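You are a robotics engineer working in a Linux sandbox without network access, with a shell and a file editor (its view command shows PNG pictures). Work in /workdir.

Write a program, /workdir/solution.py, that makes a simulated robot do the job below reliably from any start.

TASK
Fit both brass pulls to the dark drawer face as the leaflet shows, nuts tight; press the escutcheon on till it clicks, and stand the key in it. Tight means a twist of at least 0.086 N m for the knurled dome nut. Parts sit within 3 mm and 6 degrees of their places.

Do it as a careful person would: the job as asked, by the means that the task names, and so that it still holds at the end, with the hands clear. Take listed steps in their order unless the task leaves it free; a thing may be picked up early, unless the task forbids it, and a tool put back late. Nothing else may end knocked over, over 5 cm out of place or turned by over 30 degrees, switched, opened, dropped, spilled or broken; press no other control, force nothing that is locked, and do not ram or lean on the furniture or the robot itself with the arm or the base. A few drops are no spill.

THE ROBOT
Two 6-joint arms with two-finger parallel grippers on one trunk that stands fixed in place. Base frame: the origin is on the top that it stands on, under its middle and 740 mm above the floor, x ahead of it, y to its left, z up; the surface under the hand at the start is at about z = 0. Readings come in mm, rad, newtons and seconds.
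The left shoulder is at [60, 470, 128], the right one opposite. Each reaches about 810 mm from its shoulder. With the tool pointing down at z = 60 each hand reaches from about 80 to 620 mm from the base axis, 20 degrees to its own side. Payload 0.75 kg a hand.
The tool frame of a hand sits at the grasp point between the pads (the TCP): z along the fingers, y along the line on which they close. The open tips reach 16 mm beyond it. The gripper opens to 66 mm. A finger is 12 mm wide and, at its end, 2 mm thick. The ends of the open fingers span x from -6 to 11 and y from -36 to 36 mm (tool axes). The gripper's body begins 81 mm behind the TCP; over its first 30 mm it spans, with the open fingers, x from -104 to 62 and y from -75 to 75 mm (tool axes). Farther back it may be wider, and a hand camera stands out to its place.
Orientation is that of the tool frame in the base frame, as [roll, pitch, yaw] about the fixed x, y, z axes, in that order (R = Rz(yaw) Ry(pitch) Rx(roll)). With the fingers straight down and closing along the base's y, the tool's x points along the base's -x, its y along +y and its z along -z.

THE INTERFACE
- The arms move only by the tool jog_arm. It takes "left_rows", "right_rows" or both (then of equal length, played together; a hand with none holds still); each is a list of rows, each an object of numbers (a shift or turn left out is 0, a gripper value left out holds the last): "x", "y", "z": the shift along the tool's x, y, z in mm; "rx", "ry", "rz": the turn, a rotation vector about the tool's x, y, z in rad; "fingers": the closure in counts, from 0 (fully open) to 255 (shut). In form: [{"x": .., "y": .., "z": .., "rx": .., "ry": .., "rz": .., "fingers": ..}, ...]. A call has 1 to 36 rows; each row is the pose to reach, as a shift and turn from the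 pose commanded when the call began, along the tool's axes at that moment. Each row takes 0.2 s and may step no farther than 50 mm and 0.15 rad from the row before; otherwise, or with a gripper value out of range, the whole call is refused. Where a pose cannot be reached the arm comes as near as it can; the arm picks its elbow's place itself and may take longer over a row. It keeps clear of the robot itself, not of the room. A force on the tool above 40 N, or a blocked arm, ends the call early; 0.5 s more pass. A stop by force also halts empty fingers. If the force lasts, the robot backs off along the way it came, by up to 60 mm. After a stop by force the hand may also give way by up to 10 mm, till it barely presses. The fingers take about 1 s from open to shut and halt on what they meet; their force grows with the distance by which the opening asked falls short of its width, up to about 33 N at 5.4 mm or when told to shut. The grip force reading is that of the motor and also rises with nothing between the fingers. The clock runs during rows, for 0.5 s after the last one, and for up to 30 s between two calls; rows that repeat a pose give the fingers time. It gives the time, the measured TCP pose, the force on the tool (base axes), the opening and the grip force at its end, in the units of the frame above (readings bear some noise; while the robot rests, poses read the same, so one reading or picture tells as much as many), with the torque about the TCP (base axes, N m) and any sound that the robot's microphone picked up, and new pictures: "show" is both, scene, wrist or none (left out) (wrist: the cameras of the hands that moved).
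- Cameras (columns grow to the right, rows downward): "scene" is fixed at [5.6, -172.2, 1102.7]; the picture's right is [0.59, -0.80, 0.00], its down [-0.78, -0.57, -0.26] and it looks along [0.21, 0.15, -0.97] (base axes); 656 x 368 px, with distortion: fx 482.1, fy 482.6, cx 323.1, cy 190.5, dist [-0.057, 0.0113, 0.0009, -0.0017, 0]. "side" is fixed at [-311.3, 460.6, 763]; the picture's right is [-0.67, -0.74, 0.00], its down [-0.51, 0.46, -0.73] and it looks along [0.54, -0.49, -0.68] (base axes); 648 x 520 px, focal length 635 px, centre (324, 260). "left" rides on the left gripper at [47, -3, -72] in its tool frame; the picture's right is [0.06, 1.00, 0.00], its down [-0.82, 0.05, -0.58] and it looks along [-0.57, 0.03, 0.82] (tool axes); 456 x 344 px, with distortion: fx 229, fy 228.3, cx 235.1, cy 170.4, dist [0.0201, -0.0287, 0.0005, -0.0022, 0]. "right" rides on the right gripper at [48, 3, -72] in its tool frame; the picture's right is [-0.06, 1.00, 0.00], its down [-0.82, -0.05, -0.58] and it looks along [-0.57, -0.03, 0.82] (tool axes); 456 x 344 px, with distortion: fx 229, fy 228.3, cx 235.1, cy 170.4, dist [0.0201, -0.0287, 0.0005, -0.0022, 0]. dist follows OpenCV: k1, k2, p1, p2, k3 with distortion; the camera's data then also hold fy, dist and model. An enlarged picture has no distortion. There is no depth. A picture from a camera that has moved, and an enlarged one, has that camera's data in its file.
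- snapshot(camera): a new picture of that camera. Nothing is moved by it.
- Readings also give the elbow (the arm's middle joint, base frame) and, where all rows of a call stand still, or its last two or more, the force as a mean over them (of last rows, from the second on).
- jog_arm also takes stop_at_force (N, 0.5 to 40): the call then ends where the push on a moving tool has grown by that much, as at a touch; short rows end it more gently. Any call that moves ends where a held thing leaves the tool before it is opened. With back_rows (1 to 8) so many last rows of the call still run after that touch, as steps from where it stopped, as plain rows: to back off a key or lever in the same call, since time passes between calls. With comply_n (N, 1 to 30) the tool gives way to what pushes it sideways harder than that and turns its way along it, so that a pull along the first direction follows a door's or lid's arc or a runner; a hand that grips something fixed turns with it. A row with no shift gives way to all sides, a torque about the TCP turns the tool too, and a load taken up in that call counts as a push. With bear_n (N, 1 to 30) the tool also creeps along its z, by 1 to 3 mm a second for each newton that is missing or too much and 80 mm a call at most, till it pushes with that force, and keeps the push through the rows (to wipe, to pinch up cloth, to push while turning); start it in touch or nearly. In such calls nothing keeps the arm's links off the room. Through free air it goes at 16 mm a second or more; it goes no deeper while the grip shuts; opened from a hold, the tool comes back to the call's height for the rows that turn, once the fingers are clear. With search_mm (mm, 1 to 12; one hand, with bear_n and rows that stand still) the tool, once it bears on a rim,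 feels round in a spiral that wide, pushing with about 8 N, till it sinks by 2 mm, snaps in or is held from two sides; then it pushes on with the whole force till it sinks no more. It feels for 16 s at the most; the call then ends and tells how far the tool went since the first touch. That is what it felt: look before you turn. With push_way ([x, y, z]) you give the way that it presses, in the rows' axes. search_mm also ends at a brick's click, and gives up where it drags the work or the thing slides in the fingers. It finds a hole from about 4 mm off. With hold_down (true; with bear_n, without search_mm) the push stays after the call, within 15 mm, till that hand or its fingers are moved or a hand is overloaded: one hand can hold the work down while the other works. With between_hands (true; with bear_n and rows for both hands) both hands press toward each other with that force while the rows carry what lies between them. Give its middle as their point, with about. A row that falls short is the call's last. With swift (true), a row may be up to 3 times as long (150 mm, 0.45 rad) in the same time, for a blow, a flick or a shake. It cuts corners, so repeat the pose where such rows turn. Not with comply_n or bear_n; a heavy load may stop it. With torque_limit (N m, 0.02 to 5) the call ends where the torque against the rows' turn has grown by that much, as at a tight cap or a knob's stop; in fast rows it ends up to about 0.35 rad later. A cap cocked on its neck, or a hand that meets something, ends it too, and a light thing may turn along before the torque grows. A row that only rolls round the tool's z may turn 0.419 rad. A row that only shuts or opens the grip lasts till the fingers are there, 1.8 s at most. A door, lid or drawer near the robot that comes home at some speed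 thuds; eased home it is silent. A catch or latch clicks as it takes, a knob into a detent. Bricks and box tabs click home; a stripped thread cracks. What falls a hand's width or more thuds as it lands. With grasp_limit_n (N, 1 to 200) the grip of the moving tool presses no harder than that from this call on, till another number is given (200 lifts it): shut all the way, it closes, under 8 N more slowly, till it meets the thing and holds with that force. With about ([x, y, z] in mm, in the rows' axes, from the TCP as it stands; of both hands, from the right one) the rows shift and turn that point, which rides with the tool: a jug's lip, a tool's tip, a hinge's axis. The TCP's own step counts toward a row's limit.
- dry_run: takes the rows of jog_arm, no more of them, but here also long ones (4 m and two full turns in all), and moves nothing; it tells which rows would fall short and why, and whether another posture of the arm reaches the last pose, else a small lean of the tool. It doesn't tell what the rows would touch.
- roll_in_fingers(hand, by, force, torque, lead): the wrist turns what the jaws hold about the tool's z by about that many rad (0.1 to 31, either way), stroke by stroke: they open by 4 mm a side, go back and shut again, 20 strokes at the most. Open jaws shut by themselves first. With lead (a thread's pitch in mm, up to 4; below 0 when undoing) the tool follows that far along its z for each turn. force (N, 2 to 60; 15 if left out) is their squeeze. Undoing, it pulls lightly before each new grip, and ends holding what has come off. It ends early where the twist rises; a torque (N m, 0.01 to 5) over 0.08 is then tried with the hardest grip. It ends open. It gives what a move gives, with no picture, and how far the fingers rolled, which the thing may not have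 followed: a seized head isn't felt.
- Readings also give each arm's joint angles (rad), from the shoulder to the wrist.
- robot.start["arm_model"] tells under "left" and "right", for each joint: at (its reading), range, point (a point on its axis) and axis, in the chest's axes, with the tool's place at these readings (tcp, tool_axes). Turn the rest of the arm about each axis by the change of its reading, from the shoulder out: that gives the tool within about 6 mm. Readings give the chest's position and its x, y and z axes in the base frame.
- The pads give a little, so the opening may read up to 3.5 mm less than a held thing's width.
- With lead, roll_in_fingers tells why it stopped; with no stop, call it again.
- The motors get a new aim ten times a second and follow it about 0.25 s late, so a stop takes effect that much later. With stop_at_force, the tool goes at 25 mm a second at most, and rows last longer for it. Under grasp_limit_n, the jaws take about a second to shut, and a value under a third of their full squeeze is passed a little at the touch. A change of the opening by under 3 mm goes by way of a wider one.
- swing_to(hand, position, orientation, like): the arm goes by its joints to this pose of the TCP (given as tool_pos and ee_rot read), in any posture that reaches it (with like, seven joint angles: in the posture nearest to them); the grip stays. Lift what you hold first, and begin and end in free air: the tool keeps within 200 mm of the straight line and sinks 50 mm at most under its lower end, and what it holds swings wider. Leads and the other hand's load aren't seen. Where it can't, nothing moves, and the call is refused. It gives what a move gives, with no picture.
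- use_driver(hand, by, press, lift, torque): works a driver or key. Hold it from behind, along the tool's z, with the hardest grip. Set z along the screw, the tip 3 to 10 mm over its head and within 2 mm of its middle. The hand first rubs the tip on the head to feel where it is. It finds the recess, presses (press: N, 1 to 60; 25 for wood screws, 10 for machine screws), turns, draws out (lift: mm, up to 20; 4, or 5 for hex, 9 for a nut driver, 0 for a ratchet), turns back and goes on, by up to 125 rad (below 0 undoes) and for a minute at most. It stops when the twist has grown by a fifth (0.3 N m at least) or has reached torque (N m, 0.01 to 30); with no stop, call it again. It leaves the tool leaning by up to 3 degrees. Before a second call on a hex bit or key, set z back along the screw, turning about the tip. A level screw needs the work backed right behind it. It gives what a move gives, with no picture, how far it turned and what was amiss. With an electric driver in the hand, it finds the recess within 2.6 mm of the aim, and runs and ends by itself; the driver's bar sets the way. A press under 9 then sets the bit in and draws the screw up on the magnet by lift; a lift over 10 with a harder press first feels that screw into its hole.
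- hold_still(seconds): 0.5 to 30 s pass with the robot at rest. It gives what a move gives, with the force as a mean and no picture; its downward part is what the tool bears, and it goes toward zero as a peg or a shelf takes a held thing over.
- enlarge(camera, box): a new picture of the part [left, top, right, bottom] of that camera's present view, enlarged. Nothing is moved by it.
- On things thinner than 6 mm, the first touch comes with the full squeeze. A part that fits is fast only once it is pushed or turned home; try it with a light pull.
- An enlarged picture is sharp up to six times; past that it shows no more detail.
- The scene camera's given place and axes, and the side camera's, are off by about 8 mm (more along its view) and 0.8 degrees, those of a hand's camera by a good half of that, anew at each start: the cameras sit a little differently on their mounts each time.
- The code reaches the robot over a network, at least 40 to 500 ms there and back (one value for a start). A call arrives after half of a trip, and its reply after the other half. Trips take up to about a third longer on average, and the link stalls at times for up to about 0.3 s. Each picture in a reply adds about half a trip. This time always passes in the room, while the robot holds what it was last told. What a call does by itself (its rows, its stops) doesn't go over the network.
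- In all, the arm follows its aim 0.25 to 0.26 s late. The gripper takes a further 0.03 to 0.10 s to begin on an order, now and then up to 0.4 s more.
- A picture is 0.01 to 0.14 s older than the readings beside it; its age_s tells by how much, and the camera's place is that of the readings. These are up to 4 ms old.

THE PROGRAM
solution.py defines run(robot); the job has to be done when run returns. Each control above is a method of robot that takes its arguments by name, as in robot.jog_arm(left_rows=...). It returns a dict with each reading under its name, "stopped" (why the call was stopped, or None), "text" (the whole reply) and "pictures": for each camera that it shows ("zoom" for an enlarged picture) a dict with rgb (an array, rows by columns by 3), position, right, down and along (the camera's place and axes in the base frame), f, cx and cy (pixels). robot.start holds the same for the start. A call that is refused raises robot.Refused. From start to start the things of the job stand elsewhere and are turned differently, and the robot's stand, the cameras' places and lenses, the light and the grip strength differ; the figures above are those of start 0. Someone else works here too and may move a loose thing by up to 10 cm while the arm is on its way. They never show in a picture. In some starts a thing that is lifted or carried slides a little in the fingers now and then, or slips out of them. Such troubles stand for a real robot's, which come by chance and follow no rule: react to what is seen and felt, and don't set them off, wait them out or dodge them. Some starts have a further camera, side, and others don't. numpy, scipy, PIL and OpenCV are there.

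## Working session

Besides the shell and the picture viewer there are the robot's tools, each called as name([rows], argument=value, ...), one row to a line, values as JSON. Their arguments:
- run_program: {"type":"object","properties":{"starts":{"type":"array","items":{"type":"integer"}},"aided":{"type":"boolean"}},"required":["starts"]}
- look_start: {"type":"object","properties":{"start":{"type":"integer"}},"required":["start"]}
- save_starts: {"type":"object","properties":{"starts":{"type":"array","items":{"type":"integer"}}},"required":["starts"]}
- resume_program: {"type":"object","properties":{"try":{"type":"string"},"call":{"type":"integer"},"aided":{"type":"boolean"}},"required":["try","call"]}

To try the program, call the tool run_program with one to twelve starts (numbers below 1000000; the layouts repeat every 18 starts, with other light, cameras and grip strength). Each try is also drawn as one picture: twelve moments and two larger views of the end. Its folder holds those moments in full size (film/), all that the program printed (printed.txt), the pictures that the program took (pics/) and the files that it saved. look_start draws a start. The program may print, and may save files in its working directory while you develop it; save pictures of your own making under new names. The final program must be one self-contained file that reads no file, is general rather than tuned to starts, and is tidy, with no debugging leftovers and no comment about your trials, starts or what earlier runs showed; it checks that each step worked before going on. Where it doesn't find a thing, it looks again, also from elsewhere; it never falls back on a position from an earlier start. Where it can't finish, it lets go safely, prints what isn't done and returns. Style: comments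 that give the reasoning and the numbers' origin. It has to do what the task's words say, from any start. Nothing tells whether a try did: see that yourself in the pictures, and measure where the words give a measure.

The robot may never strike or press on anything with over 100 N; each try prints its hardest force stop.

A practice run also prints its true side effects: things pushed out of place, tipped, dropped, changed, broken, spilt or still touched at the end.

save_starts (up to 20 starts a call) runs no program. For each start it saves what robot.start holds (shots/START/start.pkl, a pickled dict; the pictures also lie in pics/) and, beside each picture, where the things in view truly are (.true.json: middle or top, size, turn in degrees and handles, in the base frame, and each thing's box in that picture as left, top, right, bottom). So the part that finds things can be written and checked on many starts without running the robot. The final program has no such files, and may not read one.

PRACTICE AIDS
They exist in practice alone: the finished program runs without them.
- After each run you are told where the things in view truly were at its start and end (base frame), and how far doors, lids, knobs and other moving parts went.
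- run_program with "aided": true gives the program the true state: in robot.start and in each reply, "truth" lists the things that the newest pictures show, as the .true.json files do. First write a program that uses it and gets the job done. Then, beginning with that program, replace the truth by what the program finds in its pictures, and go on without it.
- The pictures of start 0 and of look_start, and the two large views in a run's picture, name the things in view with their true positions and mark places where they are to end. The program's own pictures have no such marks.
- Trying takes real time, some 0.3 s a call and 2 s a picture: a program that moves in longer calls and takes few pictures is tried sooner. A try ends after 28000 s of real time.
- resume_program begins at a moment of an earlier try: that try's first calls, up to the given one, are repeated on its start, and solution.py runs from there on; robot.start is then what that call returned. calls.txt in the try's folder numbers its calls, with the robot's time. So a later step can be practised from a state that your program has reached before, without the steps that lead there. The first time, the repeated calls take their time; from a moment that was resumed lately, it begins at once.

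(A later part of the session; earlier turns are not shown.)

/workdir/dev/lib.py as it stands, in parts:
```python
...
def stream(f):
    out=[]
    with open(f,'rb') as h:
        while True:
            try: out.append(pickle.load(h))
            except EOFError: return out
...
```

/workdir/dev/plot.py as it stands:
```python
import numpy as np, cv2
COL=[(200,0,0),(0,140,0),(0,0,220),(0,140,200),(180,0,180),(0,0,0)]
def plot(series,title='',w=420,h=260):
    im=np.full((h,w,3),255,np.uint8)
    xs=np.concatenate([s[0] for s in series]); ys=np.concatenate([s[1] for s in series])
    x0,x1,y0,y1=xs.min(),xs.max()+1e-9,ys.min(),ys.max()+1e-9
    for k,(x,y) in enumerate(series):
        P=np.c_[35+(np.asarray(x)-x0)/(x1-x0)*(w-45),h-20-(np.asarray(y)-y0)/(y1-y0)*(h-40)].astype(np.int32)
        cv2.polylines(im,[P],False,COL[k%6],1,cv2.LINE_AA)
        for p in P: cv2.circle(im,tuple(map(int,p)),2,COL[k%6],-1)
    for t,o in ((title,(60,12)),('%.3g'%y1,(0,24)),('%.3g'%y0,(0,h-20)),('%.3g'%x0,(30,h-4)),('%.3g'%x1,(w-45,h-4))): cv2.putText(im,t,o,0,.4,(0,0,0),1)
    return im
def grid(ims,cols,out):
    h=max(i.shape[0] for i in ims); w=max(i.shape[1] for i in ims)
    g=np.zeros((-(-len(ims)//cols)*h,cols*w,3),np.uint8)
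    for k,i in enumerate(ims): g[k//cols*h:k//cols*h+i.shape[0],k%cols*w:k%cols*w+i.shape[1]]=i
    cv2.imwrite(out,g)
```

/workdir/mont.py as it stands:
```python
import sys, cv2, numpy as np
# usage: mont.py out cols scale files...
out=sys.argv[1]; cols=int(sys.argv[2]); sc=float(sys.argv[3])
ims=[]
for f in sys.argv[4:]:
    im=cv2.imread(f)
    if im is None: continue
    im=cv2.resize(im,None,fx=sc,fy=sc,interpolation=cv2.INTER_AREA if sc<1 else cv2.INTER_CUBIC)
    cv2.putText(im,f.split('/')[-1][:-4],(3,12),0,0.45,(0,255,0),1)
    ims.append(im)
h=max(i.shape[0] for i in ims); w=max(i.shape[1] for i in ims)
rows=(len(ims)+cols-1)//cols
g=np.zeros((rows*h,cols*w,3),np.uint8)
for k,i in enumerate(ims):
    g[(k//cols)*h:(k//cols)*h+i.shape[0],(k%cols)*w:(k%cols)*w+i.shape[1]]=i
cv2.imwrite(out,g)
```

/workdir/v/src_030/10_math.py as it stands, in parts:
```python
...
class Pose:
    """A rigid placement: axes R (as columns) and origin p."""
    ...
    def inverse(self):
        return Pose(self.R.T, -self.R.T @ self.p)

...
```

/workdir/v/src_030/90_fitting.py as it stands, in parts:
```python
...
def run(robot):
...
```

View /workdir/v/o.png

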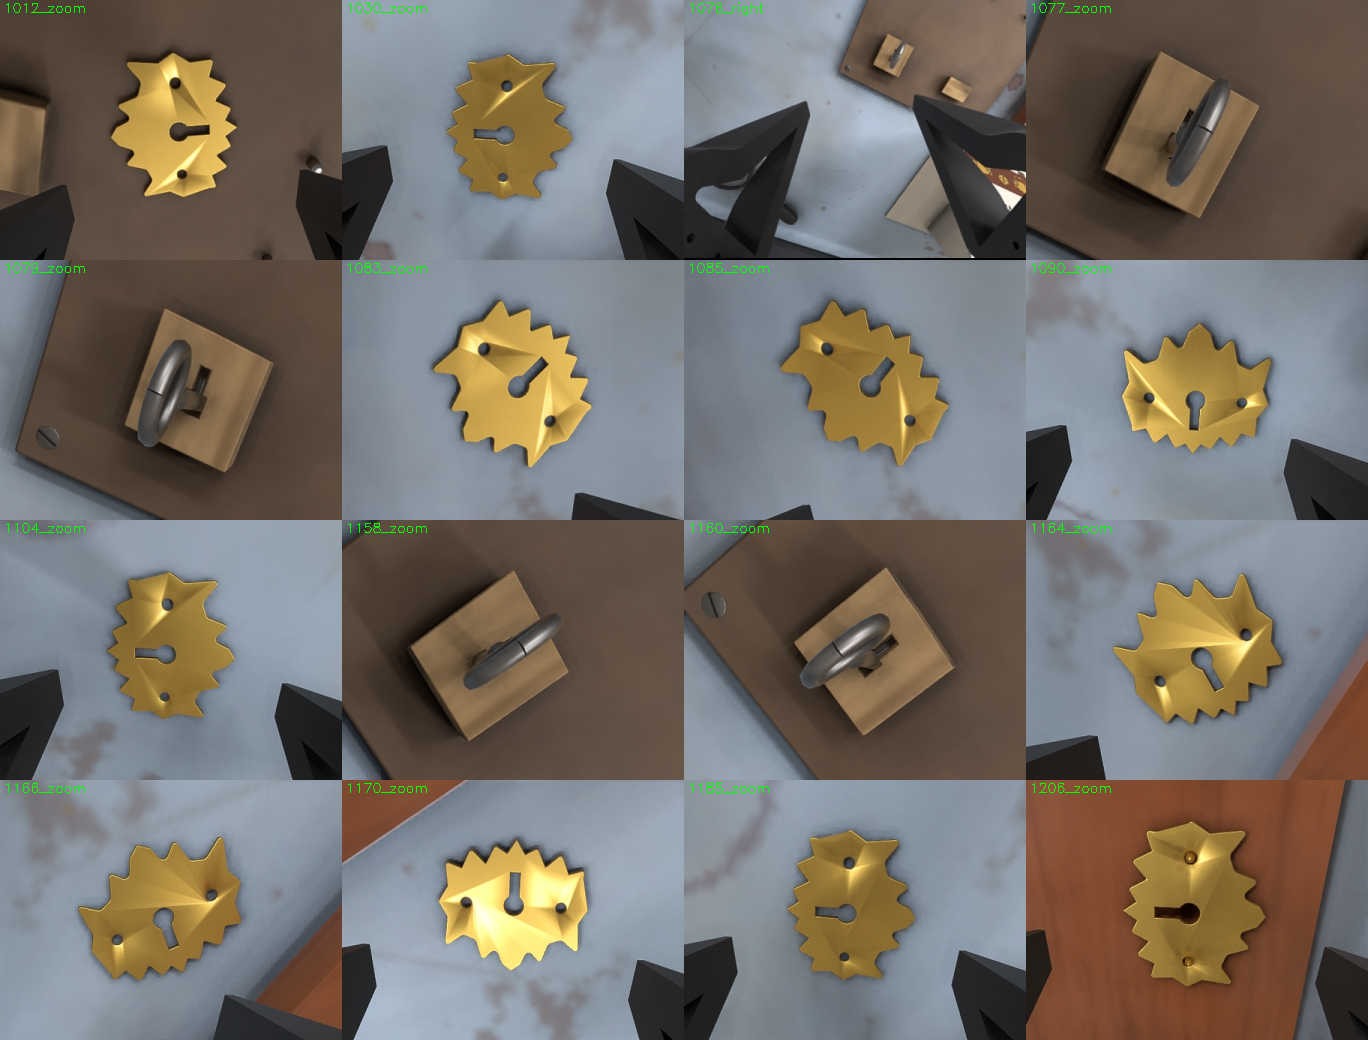

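View /workdir/v/o2.png

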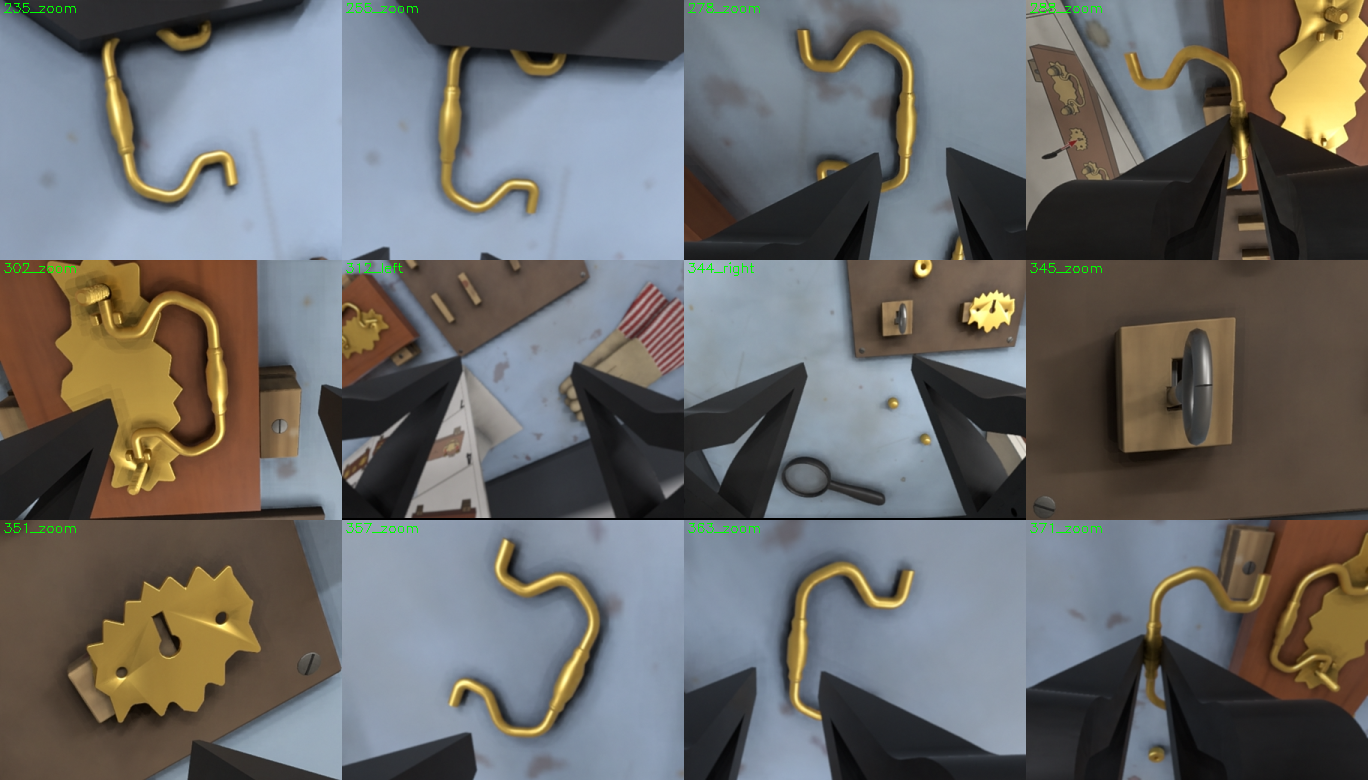

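```bash
cd /workdir && for d in runs/028_start* runs/029_start*; do awk -v d=${d##*/} '/ PICK /{p=$0} / MOUNT | PUT /{p=$0} /TROUBLE/{t=$0; sub(/; the commanded.*/,"",t); sub(/the (left|right) arm stopped: stopped/,"",t); print d, substr(p,1,62), "=>", substr(t,1,90)}' $d/log.txt; done | cut -c1-200
```

```text
028_start52 [301 446]  MOUNT backplate right [266.3   0.9  36. ] => [303 455] TROUBLE  in row 10 (right hand): the held thing left the tool
028_start52 [424 681]  PICK bail left [107.6 308.7   2. ] y101 t5 tool t5  => [434 699] TROUBLE the fingers land on something beside the bail
028_start52 [503 766]  PICK bail right [135.2 -56.4   4. ] y167 t0 tool t- => [508 780] TROUBLE the bail is not where it was seen
028_start52 [725 1204]  MOUNT collar left [260.2 248.9  38. ] => [727 1208] TROUBLE the collar has shifted in the fingers
028_start52 [1186 2264]  PICK escutcheon right [ 246.7 -162.8    9.4] y-74 => [1197 2293] TROUBLE  in row 4 (right hand): the held thing left the tool
028_start54 [234 340]  PICK bail left [171.5 354.8   2. ] y79 t3 tool t11  => [243 377] TROUBLE the fingers land on something beside the bail
028_start54 [254 390]  PICK bail left [168.5 355.3   1.9] y80 t3 tool t3 q => [263 411] TROUBLE the fingers land on something beside the bail
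028_start54 [334 425]  PICK bail left [169.  355.3   2.1] y80 t4 tool t11  => [344 469] TROUBLE the fingers land on something beside the bail
028_start54 [414 482]  PICK bail left [166.5 355.4   1.9] y81 t3 tool t15  => [425 526] TROUBLE the fingers shut to 0.3 mm, which is not a bail
028_start54 [436 540]  PICK bail left [165.5 356.7   1.8] y80 t3 tool t3 q => [447 563] TROUBLE the fingers shut to 0.0 mm, which is not a bail
028_start59 [131 216]  PICK backplate left [158.6  69.    0. ] y155 t0 too => [136 227] TROUBLE the backplate is not where it was seen
028_start59 [155 265]  PUT backplate right [117.9 -95.2  -0.2] y-103 t0 to => [156 267] TROUBLE  in row 8 (right hand): the held thing left the tool
028_start65 [446 840]  MOUNT collar left [321.4 198.6  38. ] => [448 845] TROUBLE the collar has shifted in the fingers
028_start65 [1072 2095]  PICK escutcheon right [ 289.9 -216.     9.7] y-55 => [1080 2113] TROUBLE the fingers land on something beside the escutcheon
028_start66 [178 308]  PICK backplate left [154.9  92.    0. ] y-73 t0 too => [182 311] TROUBLE the backplate is not where it was seen
028_start66 [189 320]  PICK backplate left [148.2 115.5  -0.1] y-72 t1 too => [200 341] TROUBLE the fingers shut to 0.2 mm, which is not a backplate
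028_start66 [208 351]  PICK backplate left [155.3 118.2  -0.2] y-74 t2 too => [219 370] TROUBLE the fingers shut to 0.0 mm, which is not a backplate
028_start66 [265 435]  PICK bail left [228.1 367.   16.8] y-34 t16 tool t1 => [283 465] TROUBLE  in row 1 (left hand): the held thing left the tool
028_start66 [380 476]  PICK bail left [225.8 368.1  15.6] y-33 t20 tool t1 => [393 520] TROUBLE the fingers shut to 0.0 mm, which is not a bail
028_start66 [403 531]  PICK bail left [218.1 367.2   8.2] y-31 t10 tool t1 => [416 552] TROUBLE the fingers shut to 0.0 mm, which is not a bail
028_start66 [427 562]  PICK bail left [177.2 320.4   6.6] y140 t10 tool t1 => [442 586] TROUBLE the fingers shut to 0.2 mm, which is not a bail
028_start66 [453 597]  PICK bail left [162.1 332.3   3.4] y117 t3 tool t3  => [468 622] TROUBLE the fingers shut to 0.0 mm, which is not a bail
028_start66 [509 678]  PICK bail left [179.3 -41.    4. ] y-69 t0 tool t-0 => [520 696] TROUBLE the fingers shut to 0.4 mm, which is not a bail
028_start66 [599 830]  MOUNT bail left [312.6 213.6  40. ] => [612 854] TROUBLE  in row 5 (left hand): the held thing left the tool
028_start66 [804 1139]  MOUNT collar left [313.5 175.6  38. ] => [806 1142] TROUBLE the collar has shifted in the fingers
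028_start66 [1339 2273]  PICK escutcheon left [183.    2.3   0. ] y-178 t0 => [1353 2302] TROUBLE the fingers shut to 0.1 mm, which is not a escutcheon
028_start77 [274 446]  MOUNT bail right [274.7 -98.4  40. ] => [275 448] TROUBLE  in row 8 (right hand): the held thing left the tool
028_start77 [496 736]  PICK collar right [ 227.6 -246.2   13.2] y-80 t48 t => [508 763] TROUBLE the fingers shut to 19.7 mm, which is not a collar
028_start77 [838 1366]  PUT nut right [150.8  12.3  -0.5] y165 t1 tool t-0 => [840 1376] TROUBLE the nut has slipped in the fingers
028_start77 [838 1366]  PUT nut right [150.8  12.3  -0.5] y165 t1 tool t-0 => [841 1377] TROUBLE  in row 1 (right hand): the held thing left the tool
028_start84 [240 374]  MOUNT bail left [315.3   1.4  40. ] => [252 392] TROUBLE the bail is not on its seat
028_start84 [316 482]  MOUNT bail left [315.3   1.4  40. ] => [329 500] TROUBLE the bail is not on its seat
029_start100 [358 580]  MOUNT collar left [320.1  71.2  38. ] => [360 584] TROUBLE the collar has shifted in the fingers
029_start100 [868 1560]  MOUNT escutcheon right [329.2   4.4  36. ] => [869 1563] TROUBLE  in row 10 (right hand): the held thing left the tool
029_start103 [118 166]  PICK backplate left [282.3 377.3  18.2] y-91 t23 to => [130 186] TROUBLE the fingers shut to 0.0 mm, which is not a backplate
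029_start103 [192 285]  PICK backplate right [183.3  42.5   0. ] y78 t0 too => [197 295] TROUBLE the backplate is not where it was seen
029_start103 [257 352]  PICK bail left [216.9 393.8   1.9] y-89 t3 tool t18 => [269 379] TROUBLE the fingers land on something beside the bail
029_start103 [452 634]  PICK collar left [176.2   9.4   1. ] y-0 t0 tool t- => [456 640] TROUBLE the collar is not where it was seen
029_start105 [555 901]  MOUNT nut right [321.  -11.4  50.5] => [668 1134] TROUBLE the nut does not go on
029_start105 [880 1557]  MOUNT nut left [317.5 198.6  50.5] => [994 1797] TROUBLE the nut does not go on
029_start106 [263 278]  PICK backplate left [305.6 490.5  18.9] y-96 t23 to => [267 285] TROUBLE the backplate is not where it was seen
029_start106 [275 295]  PICK backplate left [331.7 473.5   8.8] y-99 t3 too => [282 308] TROUBLE the fingers land on something beside the backplate
029_start106 [308 360]  PICK backplate right [129.3 -54.    0. ] y86 t0 too => [314 375] TROUBLE the backplate is not where it was seen
029_start106 [388 502]  PICK bail left [108.4 310.3   3.3] y101 t3 tool t3  => [397 517] TROUBLE the fingers land on something beside the bail
029_start106 [463 569]  PICK bail left [ 92.6 -44.3   4. ] y68 t0 tool t-0  => [468 581] TROUBLE the bail is not where it was seen
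029_start90 [131 182]  MOUNT backplate left [320.8  10.3  36. ] => [134 186] TROUBLE  in row 4 (left hand): the held thing left the tool
029_start90 [238 326]  PICK backplate right [268.4  42.5  36.1] y-89 t0 to => [249 346] TROUBLE the fingers shut to 0.0 mm, which is not a backplate
029_start90 [258 359]  PICK backplate left [272.3  43.1  36. ] y-89 t1 too => [269 376] TROUBLE the fingers shut to 10.6 mm, which is not a backplate
029_start90 [381 457]  PICK bail left [170.4 355.5   3.2] y80 t2 tool t12  => [391 482] TROUBLE the fingers land on something beside the bail
029_start90 [402 492]  PICK bail left [169.5 358.    2.9] y79 t3 tool t3 q => [414 510] TROUBLE the fingers land on something beside the bail
029_start90 [486 522]  PICK bail left [169.4 358.    3.6] y79 t2 tool t15  => [495 544] TROUBLE the fingers land on something beside the bail
029_start90 [564 556]  PICK bail left [169.4 358.8   3.1] y78 t3 tool t12  => [577 581] TROUBLE the fingers shut to 0.0 mm, which is not a bail
029_start90 [646 591]  PICK bail left [169.1 360.    3.2] y78 t3 tool t12  => [660 616] TROUBLE the fingers shut to 0.1 mm, which is not a bail
029_start90 [671 625]  PICK bail left [166.1 365.1   3.5] y71 t2 tool t2 q => [683 649] TROUBLE the fingers shut to 0.0 mm, which is not a bail
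029_start90 [759 661]  PICK bail left [156.  368.6   2.3] y70 t4 tool t4 q => [775 692] TROUBLE  in row 1 (left hand): the force on the tool passed its limit at 50 N (t
029_start90 [828 703]  PICK bail left [144.2 368.    2.2] y78 t3 tool t3 q => [838 722] TROUBLE  in row 1 (left hand): the force on the tool passed its limit at 48 N (t
029_start90 [875 732]  PICK bail left [132.3 364.2   2.3] y88 t4 tool t29  => [886 755] TROUBLE the fingers shut to 0.0 mm, which is not a bail
029_start91 [399 517]  MOUNT collar left [320.8 170.8  38. ] => [401 520] TROUBLE the collar has shifted in the fingers
029_start92 [961 1683]  PICK escutcheon right [ 313.1 -210.8   20.2] y-87  => [972 1707] TROUBLE  in row 4 (right hand): the held thing left the tool
029_start93 [157 210]  PUT backplate left [206.8 -49.1  -0.1] y122 t4 tool => [158 218] TROUBLE  in row 31 (left hand): the held thing left the tool
029_start96 [364 539]  PICK collar left [210.5   7.6   0. ] y-0 t1 tool t- => [368 544] TROUBLE the collar is not where it was seen
```

```bash
cd /workdir && cat dev/vv.py dev/lib.py dev/t31.py dev/only.py dev/_only.py dev/resume.py | cut -c1-260
```

```text
# vv.py RUN:a-b+RUN:n [cols] [k]: the recorded views in those call ranges
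import sys; sys.path.insert(0,'dev')
from lib import *
from fits import outline,K
ims=[]; k=float(sys.argv[3]) if len(sys.argv)>3 else 1
for item in sys.argv[1].split('+'):
    name,ns=item.split(':'); r=Run(name)
    for rg in ns.split(','):
        a,b=(list(map(int,rg.split('-')))*2)[:2]
        for n in sorted(r.V):
            if a<=n<=b:
                v=r.view(n); f=[d for d in r.tagged('fit') if n in d['views'] and d['kind']]
                pts=[outline(K[f[-1]['kind']],Pose(f[-1]['R'],f[-1]['p']),v)] if f else []
                ims.append(show(v,pts,txt='%s %d %s'%(name,n,'%s %.2f'%(f[-1]['who'],f[-1]['score']) if f else ''),k=k))
grid(ims,int(sys.argv[2]) if len(sys.argv)>2 else 3,'v/o.png')
import os,sys,glob,pickle,warnings; sys.path.insert(0,'/workdir/dev')
for _f in sorted(glob.glob('/workdir/src/*.py')): exec(compile(open(_f).read(),_f,'exec'))
from plot import plot,grid
np.set_printoptions(precision=2,suppress=True,linewidth=170)
def show(v,pts=(),lines=(),txt='',k=1):
    im=np.clip(v.rgb,0,255).astype(np.uint8)[:,:,::-1].copy()
    im[v.hidden]=im[v.hidden]//2+np.uint8([40,0,0])
    if k!=1: im=cv2.resize(im,None,fx=k,fy=k,interpolation=cv2.INTER_CUBIC)
    C=[(0,255,0),(255,0,255),(255,255,0),(0,0,255)]
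    for n,P in enumerate(pts):
        for p in np.asarray(P).reshape(-1,2): cv2.circle(im,tuple(np.int32((p*k+(k-1)/2)*16).tolist()),10,C[n%4],-1,cv2.LINE_AA,4)
    for P in lines: cv2.polylines(im,[np.int32((np.asarray(P)*k+(k-1)/2)*16)],False,(0,0,255),1,cv2.LINE_AA,4)
    cv2.putText(im,txt,(3,14),0,.45,(0,255,0),1); return im
def stream(f):
    out=[]
    with open(f,'rb') as h:
        while True:
            try: out.append(pickle.load(h))
            except EOFError: return out
def unpack(r):
    r=dict(r)
    if r.get('pictures'): r['pictures']={k:dict(p,rgb=cv2.imdecode(p['rgb'],1)) for k,p in r['pictures'].items()}
    return r
class Fake:
    def __init__(s,start): s.start=start
def shot(n): return pickle.load(open('/workdir/shots/%d/start.pkl'%n,'rb'))
def load_views(run,CAMQ=True):
    R=stream('/workdir/runs/%s/rec.pkl'%run); D=stream('/workdir/runs/%s/data.pkl'%run); st=unpack(R[0][2])
    arms=[Arm(Fake(st),h,[]) for h in('left','right')]; out={a:[] for a in arms}
    for d in D:
        if d['tag']=='view':
            a=arms[d['arm']=='right']; p=list(unpack(R[d['n']][2])['pictures'].values())[0]
            if CAMQ:
                M=Pose(turn((-.4902,-.4612,1.4594) if a.side>0 else (-.4696,-.4979,1.5742)),(47.47,-a.side*2.85,-71.7))
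                d['q']=backward((Pose(orthonormal(np.c_[p['right'],p['down'],p['along']]),p['position'])@M.inverse()).moved(-a.shoulder))
            v=View(p,a.tool_at(d['q'])@a.mount,d['q']); v.what=d['what']; a.hide_fingers(v,66); out[a].append(v)
    return arms,out
def calibrated(s):
    arms,V=load_views('008_start%d'%s); A,R,p=pickle.load(open('/workdir/v/cal%d.pkl'%s,'rb'))
    for a,(o,r,mR,mp) in zip(arms,A):
        a.offsets,a.rise,a.mount=o,r,Pose(mR,mp)
        for v in V[a]: v.camera=a.tool_at(v.joints)@a.mount; a.hide_fingers(v,66)
    return arms,V,Pose(R,p)
class Run:
    """A recorded try: its views with the cameras they had, and the calibrated state."""
    def __init__(s,name):
        s.name=name; s.R=sum((stream(f) for f in sorted(glob.glob('/workdir/runs/%s/rec*.pkl'%name))),[]); s.D=stream('/workdir/runs/%s/data.pkl'%name)
        s.start=unpack(s.R[0][2]); s.n=int(name.split('start')[1]); s.V={d['n']:d for d in s.D if d['tag']=='view'}
        st=[d for d in s.D if d['tag']=='state']
        if st:
            st=st[0]
            if os.path.exists('/workdir/v/st_%s.pkl'%name): st=pickle.load(open('/workdir/v/st_%s.pkl'%name,'rb'))
            s.face=Pose(*st['face']); s.learned_at=st['n']
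            if 'left' not in (s.start.get('pictures') or {}): s.start=unpack(stream(sorted(glob.glob('/workdir/runs/*_start%d/rec.pkl'%s.n))[0])[0][2]) if s.n>19 else shot(s.n)
            s.arms=[Arm(Fake(s.start),h,[]) for h in('left','right')]
            for a,(o,r,R,p,b,bias,l,g) in zip(s.arms,st['arms']): a.offsets,a.base,a.mount,a.balance=o,(Pose(*r) if isinstance(r,tuple) else Pose(p=a.shoulder+UP*r)),Pose(R,p),b
    def view(s,n):
        d=s.V[n]; a=s.arms[d['arm']=='right']; p=list(unpack(s.R[n][2])['pictures'].values())[0]
        v=View(p,a.tool_at(d['q'])@a.mount,d['q'],a.balance); a.hide_fingers(v,d['gap']); v.arm=a; v.n=n; return v
    def tagged(s,tag): return [d for d in s.D if d['tag']==tag]
LOOKS=['014_start16']+['015_start%d'%s for s in (2,3,4,9,12,13,15)]
NAMES={'brass backplate':PLATE,'brass bail':BAIL,'brass pivot collar':COLLAR,'knurled dome nut':NUT,'brass escutcheon':ESCUTCHEON,'steel drawer key':KEY}
from lib import *
exec(open('/workdir/dev/harness.py').read().split('_follow = Arm.follow')[0]); exec(open('/workdir/dev/job.py').read().split('RESUME=None')[0])
def restored(name,n):
    D=stream('/workdir/runs/%s/data.pkl'%name); REC[0]=Fake(None); T=lambda t:[d for d in D if d['tag']==t]
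    c=[d for d in T('check') if d['n']==n][-1]; return D,restore(c['blob'],T('room')[-1]['blob'])
# only.py 0:bac,bai 3:col ... -> builds a solution that fits only those kinds at those starts
import sys,subprocess; sys.path.insert(0,'dev')
from lib import shot
open('dev/_only.py','w').write('ONLY=%r\n'%{tuple(shot(int(a.split(':')[0]))['left_tool_pos']):a.split(':')[1].split(',') for a in sys.argv[1:]})
subprocess.run(['python','dev/build.py','dev/job.py','dev/_only.py'])
ONLY={(358.9, 342.2, 265.9): ['bac'], (312.3, 166.7, 278.6): ['bac', 'bai']}
# resume.py TRY CALL [extra dev files]: builds solution.py to go on from that checkpoint
import sys,base64,subprocess; sys.path.insert(0,'dev')
from lib import stream
D=stream('runs/%s/data.pkl'%sys.argv[1]); c=[d for d in D if d['tag']=='check' and d['n']==int(sys.argv[2])][-1]; r=[d for d in D if d['tag']=='room'][-1]
open('dev/_state.py','w').write('RESUME=%r\n'%([base64.b64encode(x['blob']).decode() for x in(c,r)],)); print(c['what'])
subprocess.run(['python','dev/build.py','dev/job.py','dev/_state.py']+sys.argv[3:])
```

```bash
cd /workdir && cat > dev/pp.py <<'EOF'
# pp.py RUN a b [cols] [scale] [all]: the program's enlarged pictures of a final-build run, by number
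import sys,glob,subprocess
r,a,b=sys.argv[1],int(sys.argv[2]),int(sys.argv[3]); n=lambda f:int(f.split('/')[-1].split('_')[0])
fs=sorted((f for f in glob.glob('runs/%s/pics/*%s.png'%(r,'' if len(sys.argv)>6 else 'zoom')) if a<=n(f)<=b),key=n)
print(len(fs),[n(f) for f in fs]); subprocess.run(['python','mont.py','v/o.png',(sys.argv[4:]+['5'])[0],(sys.argv[5:]+['0.6'])[0]]+fs)
EOF
python dev/pp.py 030_start121 1230 1400 5 0.6; tail -45 runs/030_start121/calls.txt | awk '{printf "%s:%s:%s ",$1,$2,substr($4,1,4)}'
```

```text
8 [1239, 1247, 1259, 1264, 1313, 1315, 1319, 1331]
1234:1959.6:snap 1235:1962.0:jog_ 1236:1962.1:snap 1237:1964.3:jog_ 1238:1964.4:snap 1239:1966.4:jog_ 1240:1966.5:snap 1241:1972.1:jog_ 1242:1972.2:snap 1243:1975.2:jog_ 1244:1975.3:snap 1245:1975.6:enla 1246:1977.3:jog_ 1247:1977.5:enla 1248:1979.5:jog_ 1249:1983.0:jog_ 1250:1983.9:swin 1251:1984.1:enla 1252:1986.3:jog_ 1253:1987.8:jog_ 1254:1989.2:jog_ 1255:1990.7:jog_ 1256:1992.2:jog_ 1257:1993.8:jog_ 1258:1995.5:jog_ 1259:1996.8:jog_ 1260:1998.2:jog_ 1261:1999.7:jog_ 1262:2004.6:jog_ 1263:2004.8:enla 1264:2007.2:jog_ 1265:2008.7:jog_ 1266:2010.5:jog_ 1267:2012.0:jog_ 1268:2013.3:jog_ 1269:2015.2:jog_ 1270:2016.0:jog_ 1271:2017.3:jog_ 1272:2018.7:jog_ 1273:2019.6:jog_ 1274:2020.9:jog_ 1275:2022.7:jog_ 1276:2023.6:swin 1277:2024.5:swin 1278:2028.2:jog_ 
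```

View /workdir/v/o.png

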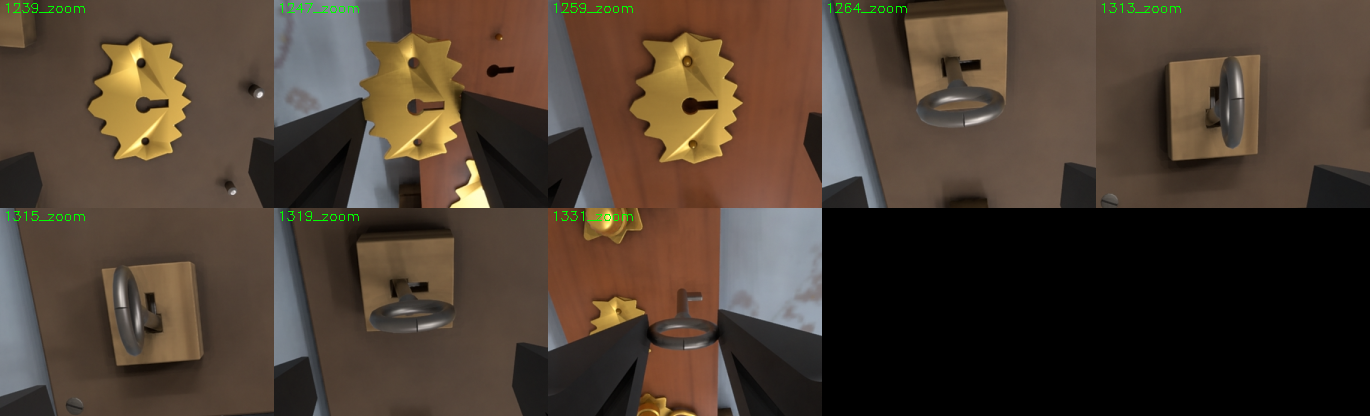

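```bash
cd /workdir && python dev/pp.py 030_start108 250 520 5 0.6; sed -n '/^\[38[01] /,/^\[414 /p' runs/029_start90/log.txt | cut -c1-170 | head -40
```

```text
23 [253, 267, 271, 273, 278, 296, 303, 315, 348, 361, 363, 396, 410, 412, 462, 477, 479, 485, 500, 510, 514, 516, 520]
[381 457]   ways tipped_grips 40 best 2.5
[381 457]  PICK bail left [170.4 355.5   3.2] y80 t2 tool t12 q5 -0.5
[386 474]    fit pick bail [170.5 355.5   2.9] y80 t2 0.97
[387 476]    settle in 0 [ 6.2 -6.  13.7]
[388 478]    sink 3.4 [ 4.8 -4.8 10.1] [-4  2 -1]
[389 479]    sink 3.4 [ 3.8 -3.4  5.9] [-3  3  1]
[390 480]    sink 3.4 [ 4.5 -3.2  3.8] [-1  2  8]
[391 482]    sink 3.4 [ 4.9 -3.6  3.3] [-2  3 18]
[391 482]    lower left 3.3
[391 482] TROUBLE the fingers land on something beside the bail
[391 482] CHECK free_hands
[394 485] CHECK bail
[397 489]  sighted [184. 353.   4.] 72 -> 181,354/70
[400 492]  identify ['bac', 'bai', 'esc'] [182. 355.  10.] -> 0.97 bail [169.5 358.    2.9] y79 t3
[402 492]  PICK bail left [169.5 358.    2.9] y79 t3 tool t3 q5 1.0
[406 498]    fit pick bail [169.7 358.1   2.7] y78 t3 0.96
[411 506]    settle in 4 [ 7.2 -6.2 14.4]
[412 508]    sink 3.1 [ 5.6 -5.3 11.4] [0 1 0]
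[413 509]    sink 3.1 [ 4.3 -3.8  7.8] [-2  1  1]
[414 510]    sink 3.1 [ 4.2 -3.6  7.3] [-3  4 11]
```

View /workdir/v/o.png

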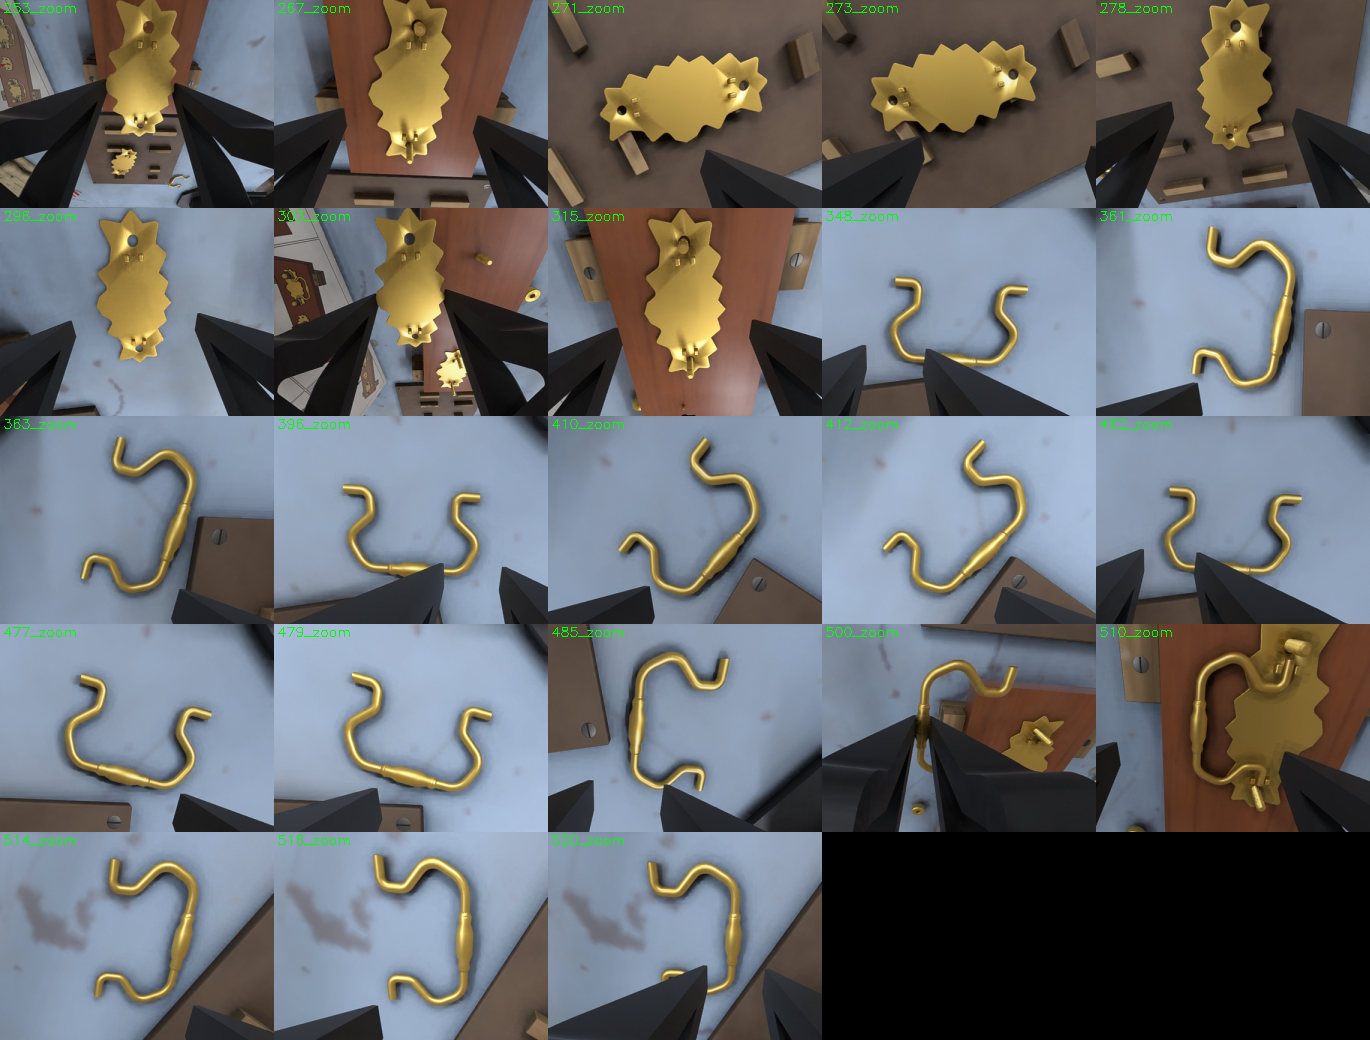

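```bash
cd /workdir && cat > dev/w1.py <<'EOF'
from lib import *
import re
for d in sorted(glob.glob('runs/02[89]_start*')):
    D=stream(d+'/data.pkl'); st=[x for x in D if x['tag']=='state'][0]; face=Pose(*st['face']); out=[]
    for x in D:
        if x['tag']=='fit' and x['who']=='is_seen' and x['kind']=='bail':
            p=face.inverse()@Pose(x['R'],x['p']); out.append('%d: x%.1f y%.1f a%.1f s%.2f'%(x['n'],p.p[0]-105*np.sign(p.p[0]),p.p[1]-4,p.yaw*57.3,x['score']))
    print(d[5:],' | '.join(out))
EOF
python dev/w1.py; P=runs/030_start114/pics; python mont.py v/o.png 3 1.0 $P/1090_zoom.png $P/1104_zoom.png runs/030_start115/pics/302_zoom.png $P/1170_zoom.png $P/1185_zoom.png $P/1206_zoom.png
```

```text
028_start52 422: x0.2 y0.6 a-0.8 s0.95 | 539: x1.4 y-0.4 a-0.1 s0.98
028_start53 250: x-0.2 y0.7 a-0.2 s0.97 | 280: x1.3 y-0.7 a0.4 s0.95
028_start54 487: x1.0 y0.6 a-0.2 s0.93 | 532: x0.3 y-1.0 a0.1 s0.96
028_start59 306: x0.4 y0.2 a0.3 s0.93 | 345: x0.3 y-0.5 a0.0 s0.98
028_start61 212: x1.0 y0.6 a-0.2 s0.90 | 239: x1.0 y-0.2 a0.1 s0.92
028_start62 217: x0.5 y0.2 a-0.3 s0.94 | 243: x0.8 y0.2 a-0.2 s0.93
028_start65 257: x1.7 y0.6 a-0.1 s0.92 | 291: x1.1 y-0.6 a0.1 s0.96
028_start66 574: x1.6 y-0.1 a-0.5 s0.95 | 623: x1.0 y1.0 a-0.3 s0.93
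028_start68 327: x1.4 y-0.2 a-0.5 s0.93 | 382: x1.6 y-0.1 a0.2 s0.98
028_start77 235: x1.0 y0.2 a0.5 s0.89 | 351: x1.7 y-0.9 a-0.2 s0.94
028_start84 218: x1.6 y0.2 a-0.4 s0.92 | 252: x3.0 y1.5 a-0.3 s0.94 | 329: x3.0 y1.5 a-0.5 s0.95 | 402: x1.0 y0.4 a-0.5 s0.91
029_start100 216: x0.7 y1.4 a0.1 s0.97 | 255: x0.3 y-0.4 a0.4 s0.98
029_start102 213: x-0.3 y0.3 a-0.3 s0.92 | 248: x-0.4 y1.0 a-0.5 s0.93
029_start103 354: x-1.0 y-0.5 a-0.7 s0.91 | 407: x0.7 y-0.4 a-0.3 s0.98
029_start105 215: x-0.2 y-0.5 a-0.5 s0.92 | 249: x-0.2 y0.3 a0.2 s0.92
029_start106 380: x1.3 y0.6 a-0.1 s0.91 | 498: x1.5 y0.2 a0.3 s0.93
029_start90 921: x1.1 y0.8 a-0.3 s0.98 | 961: x-0.8 y0.9 a0.4 s0.94
029_start91 199: x-0.1 y0.1 a0.3 s0.99 | 233: x-0.4 y0.2 a-0.2 s0.92
029_start92 195: x1.3 y0.2 a-0.4 s0.92 | 231: x0.8 y0.7 a-0.4 s0.93
029_start93 288: x-0.6 y-0.9 a0.6 s0.95 | 328: x0.3 y0.2 a0.1 s0.97
029_start94 214: x0.2 y0.1 a-0.3 s0.92 | 264: x0.7 y-0.3 a0.1 s0.99
029_start96 219: x1.4 y0.9 a0.5 s0.98 | 254: x0.9 y0.7 a0.3 s0.97
```

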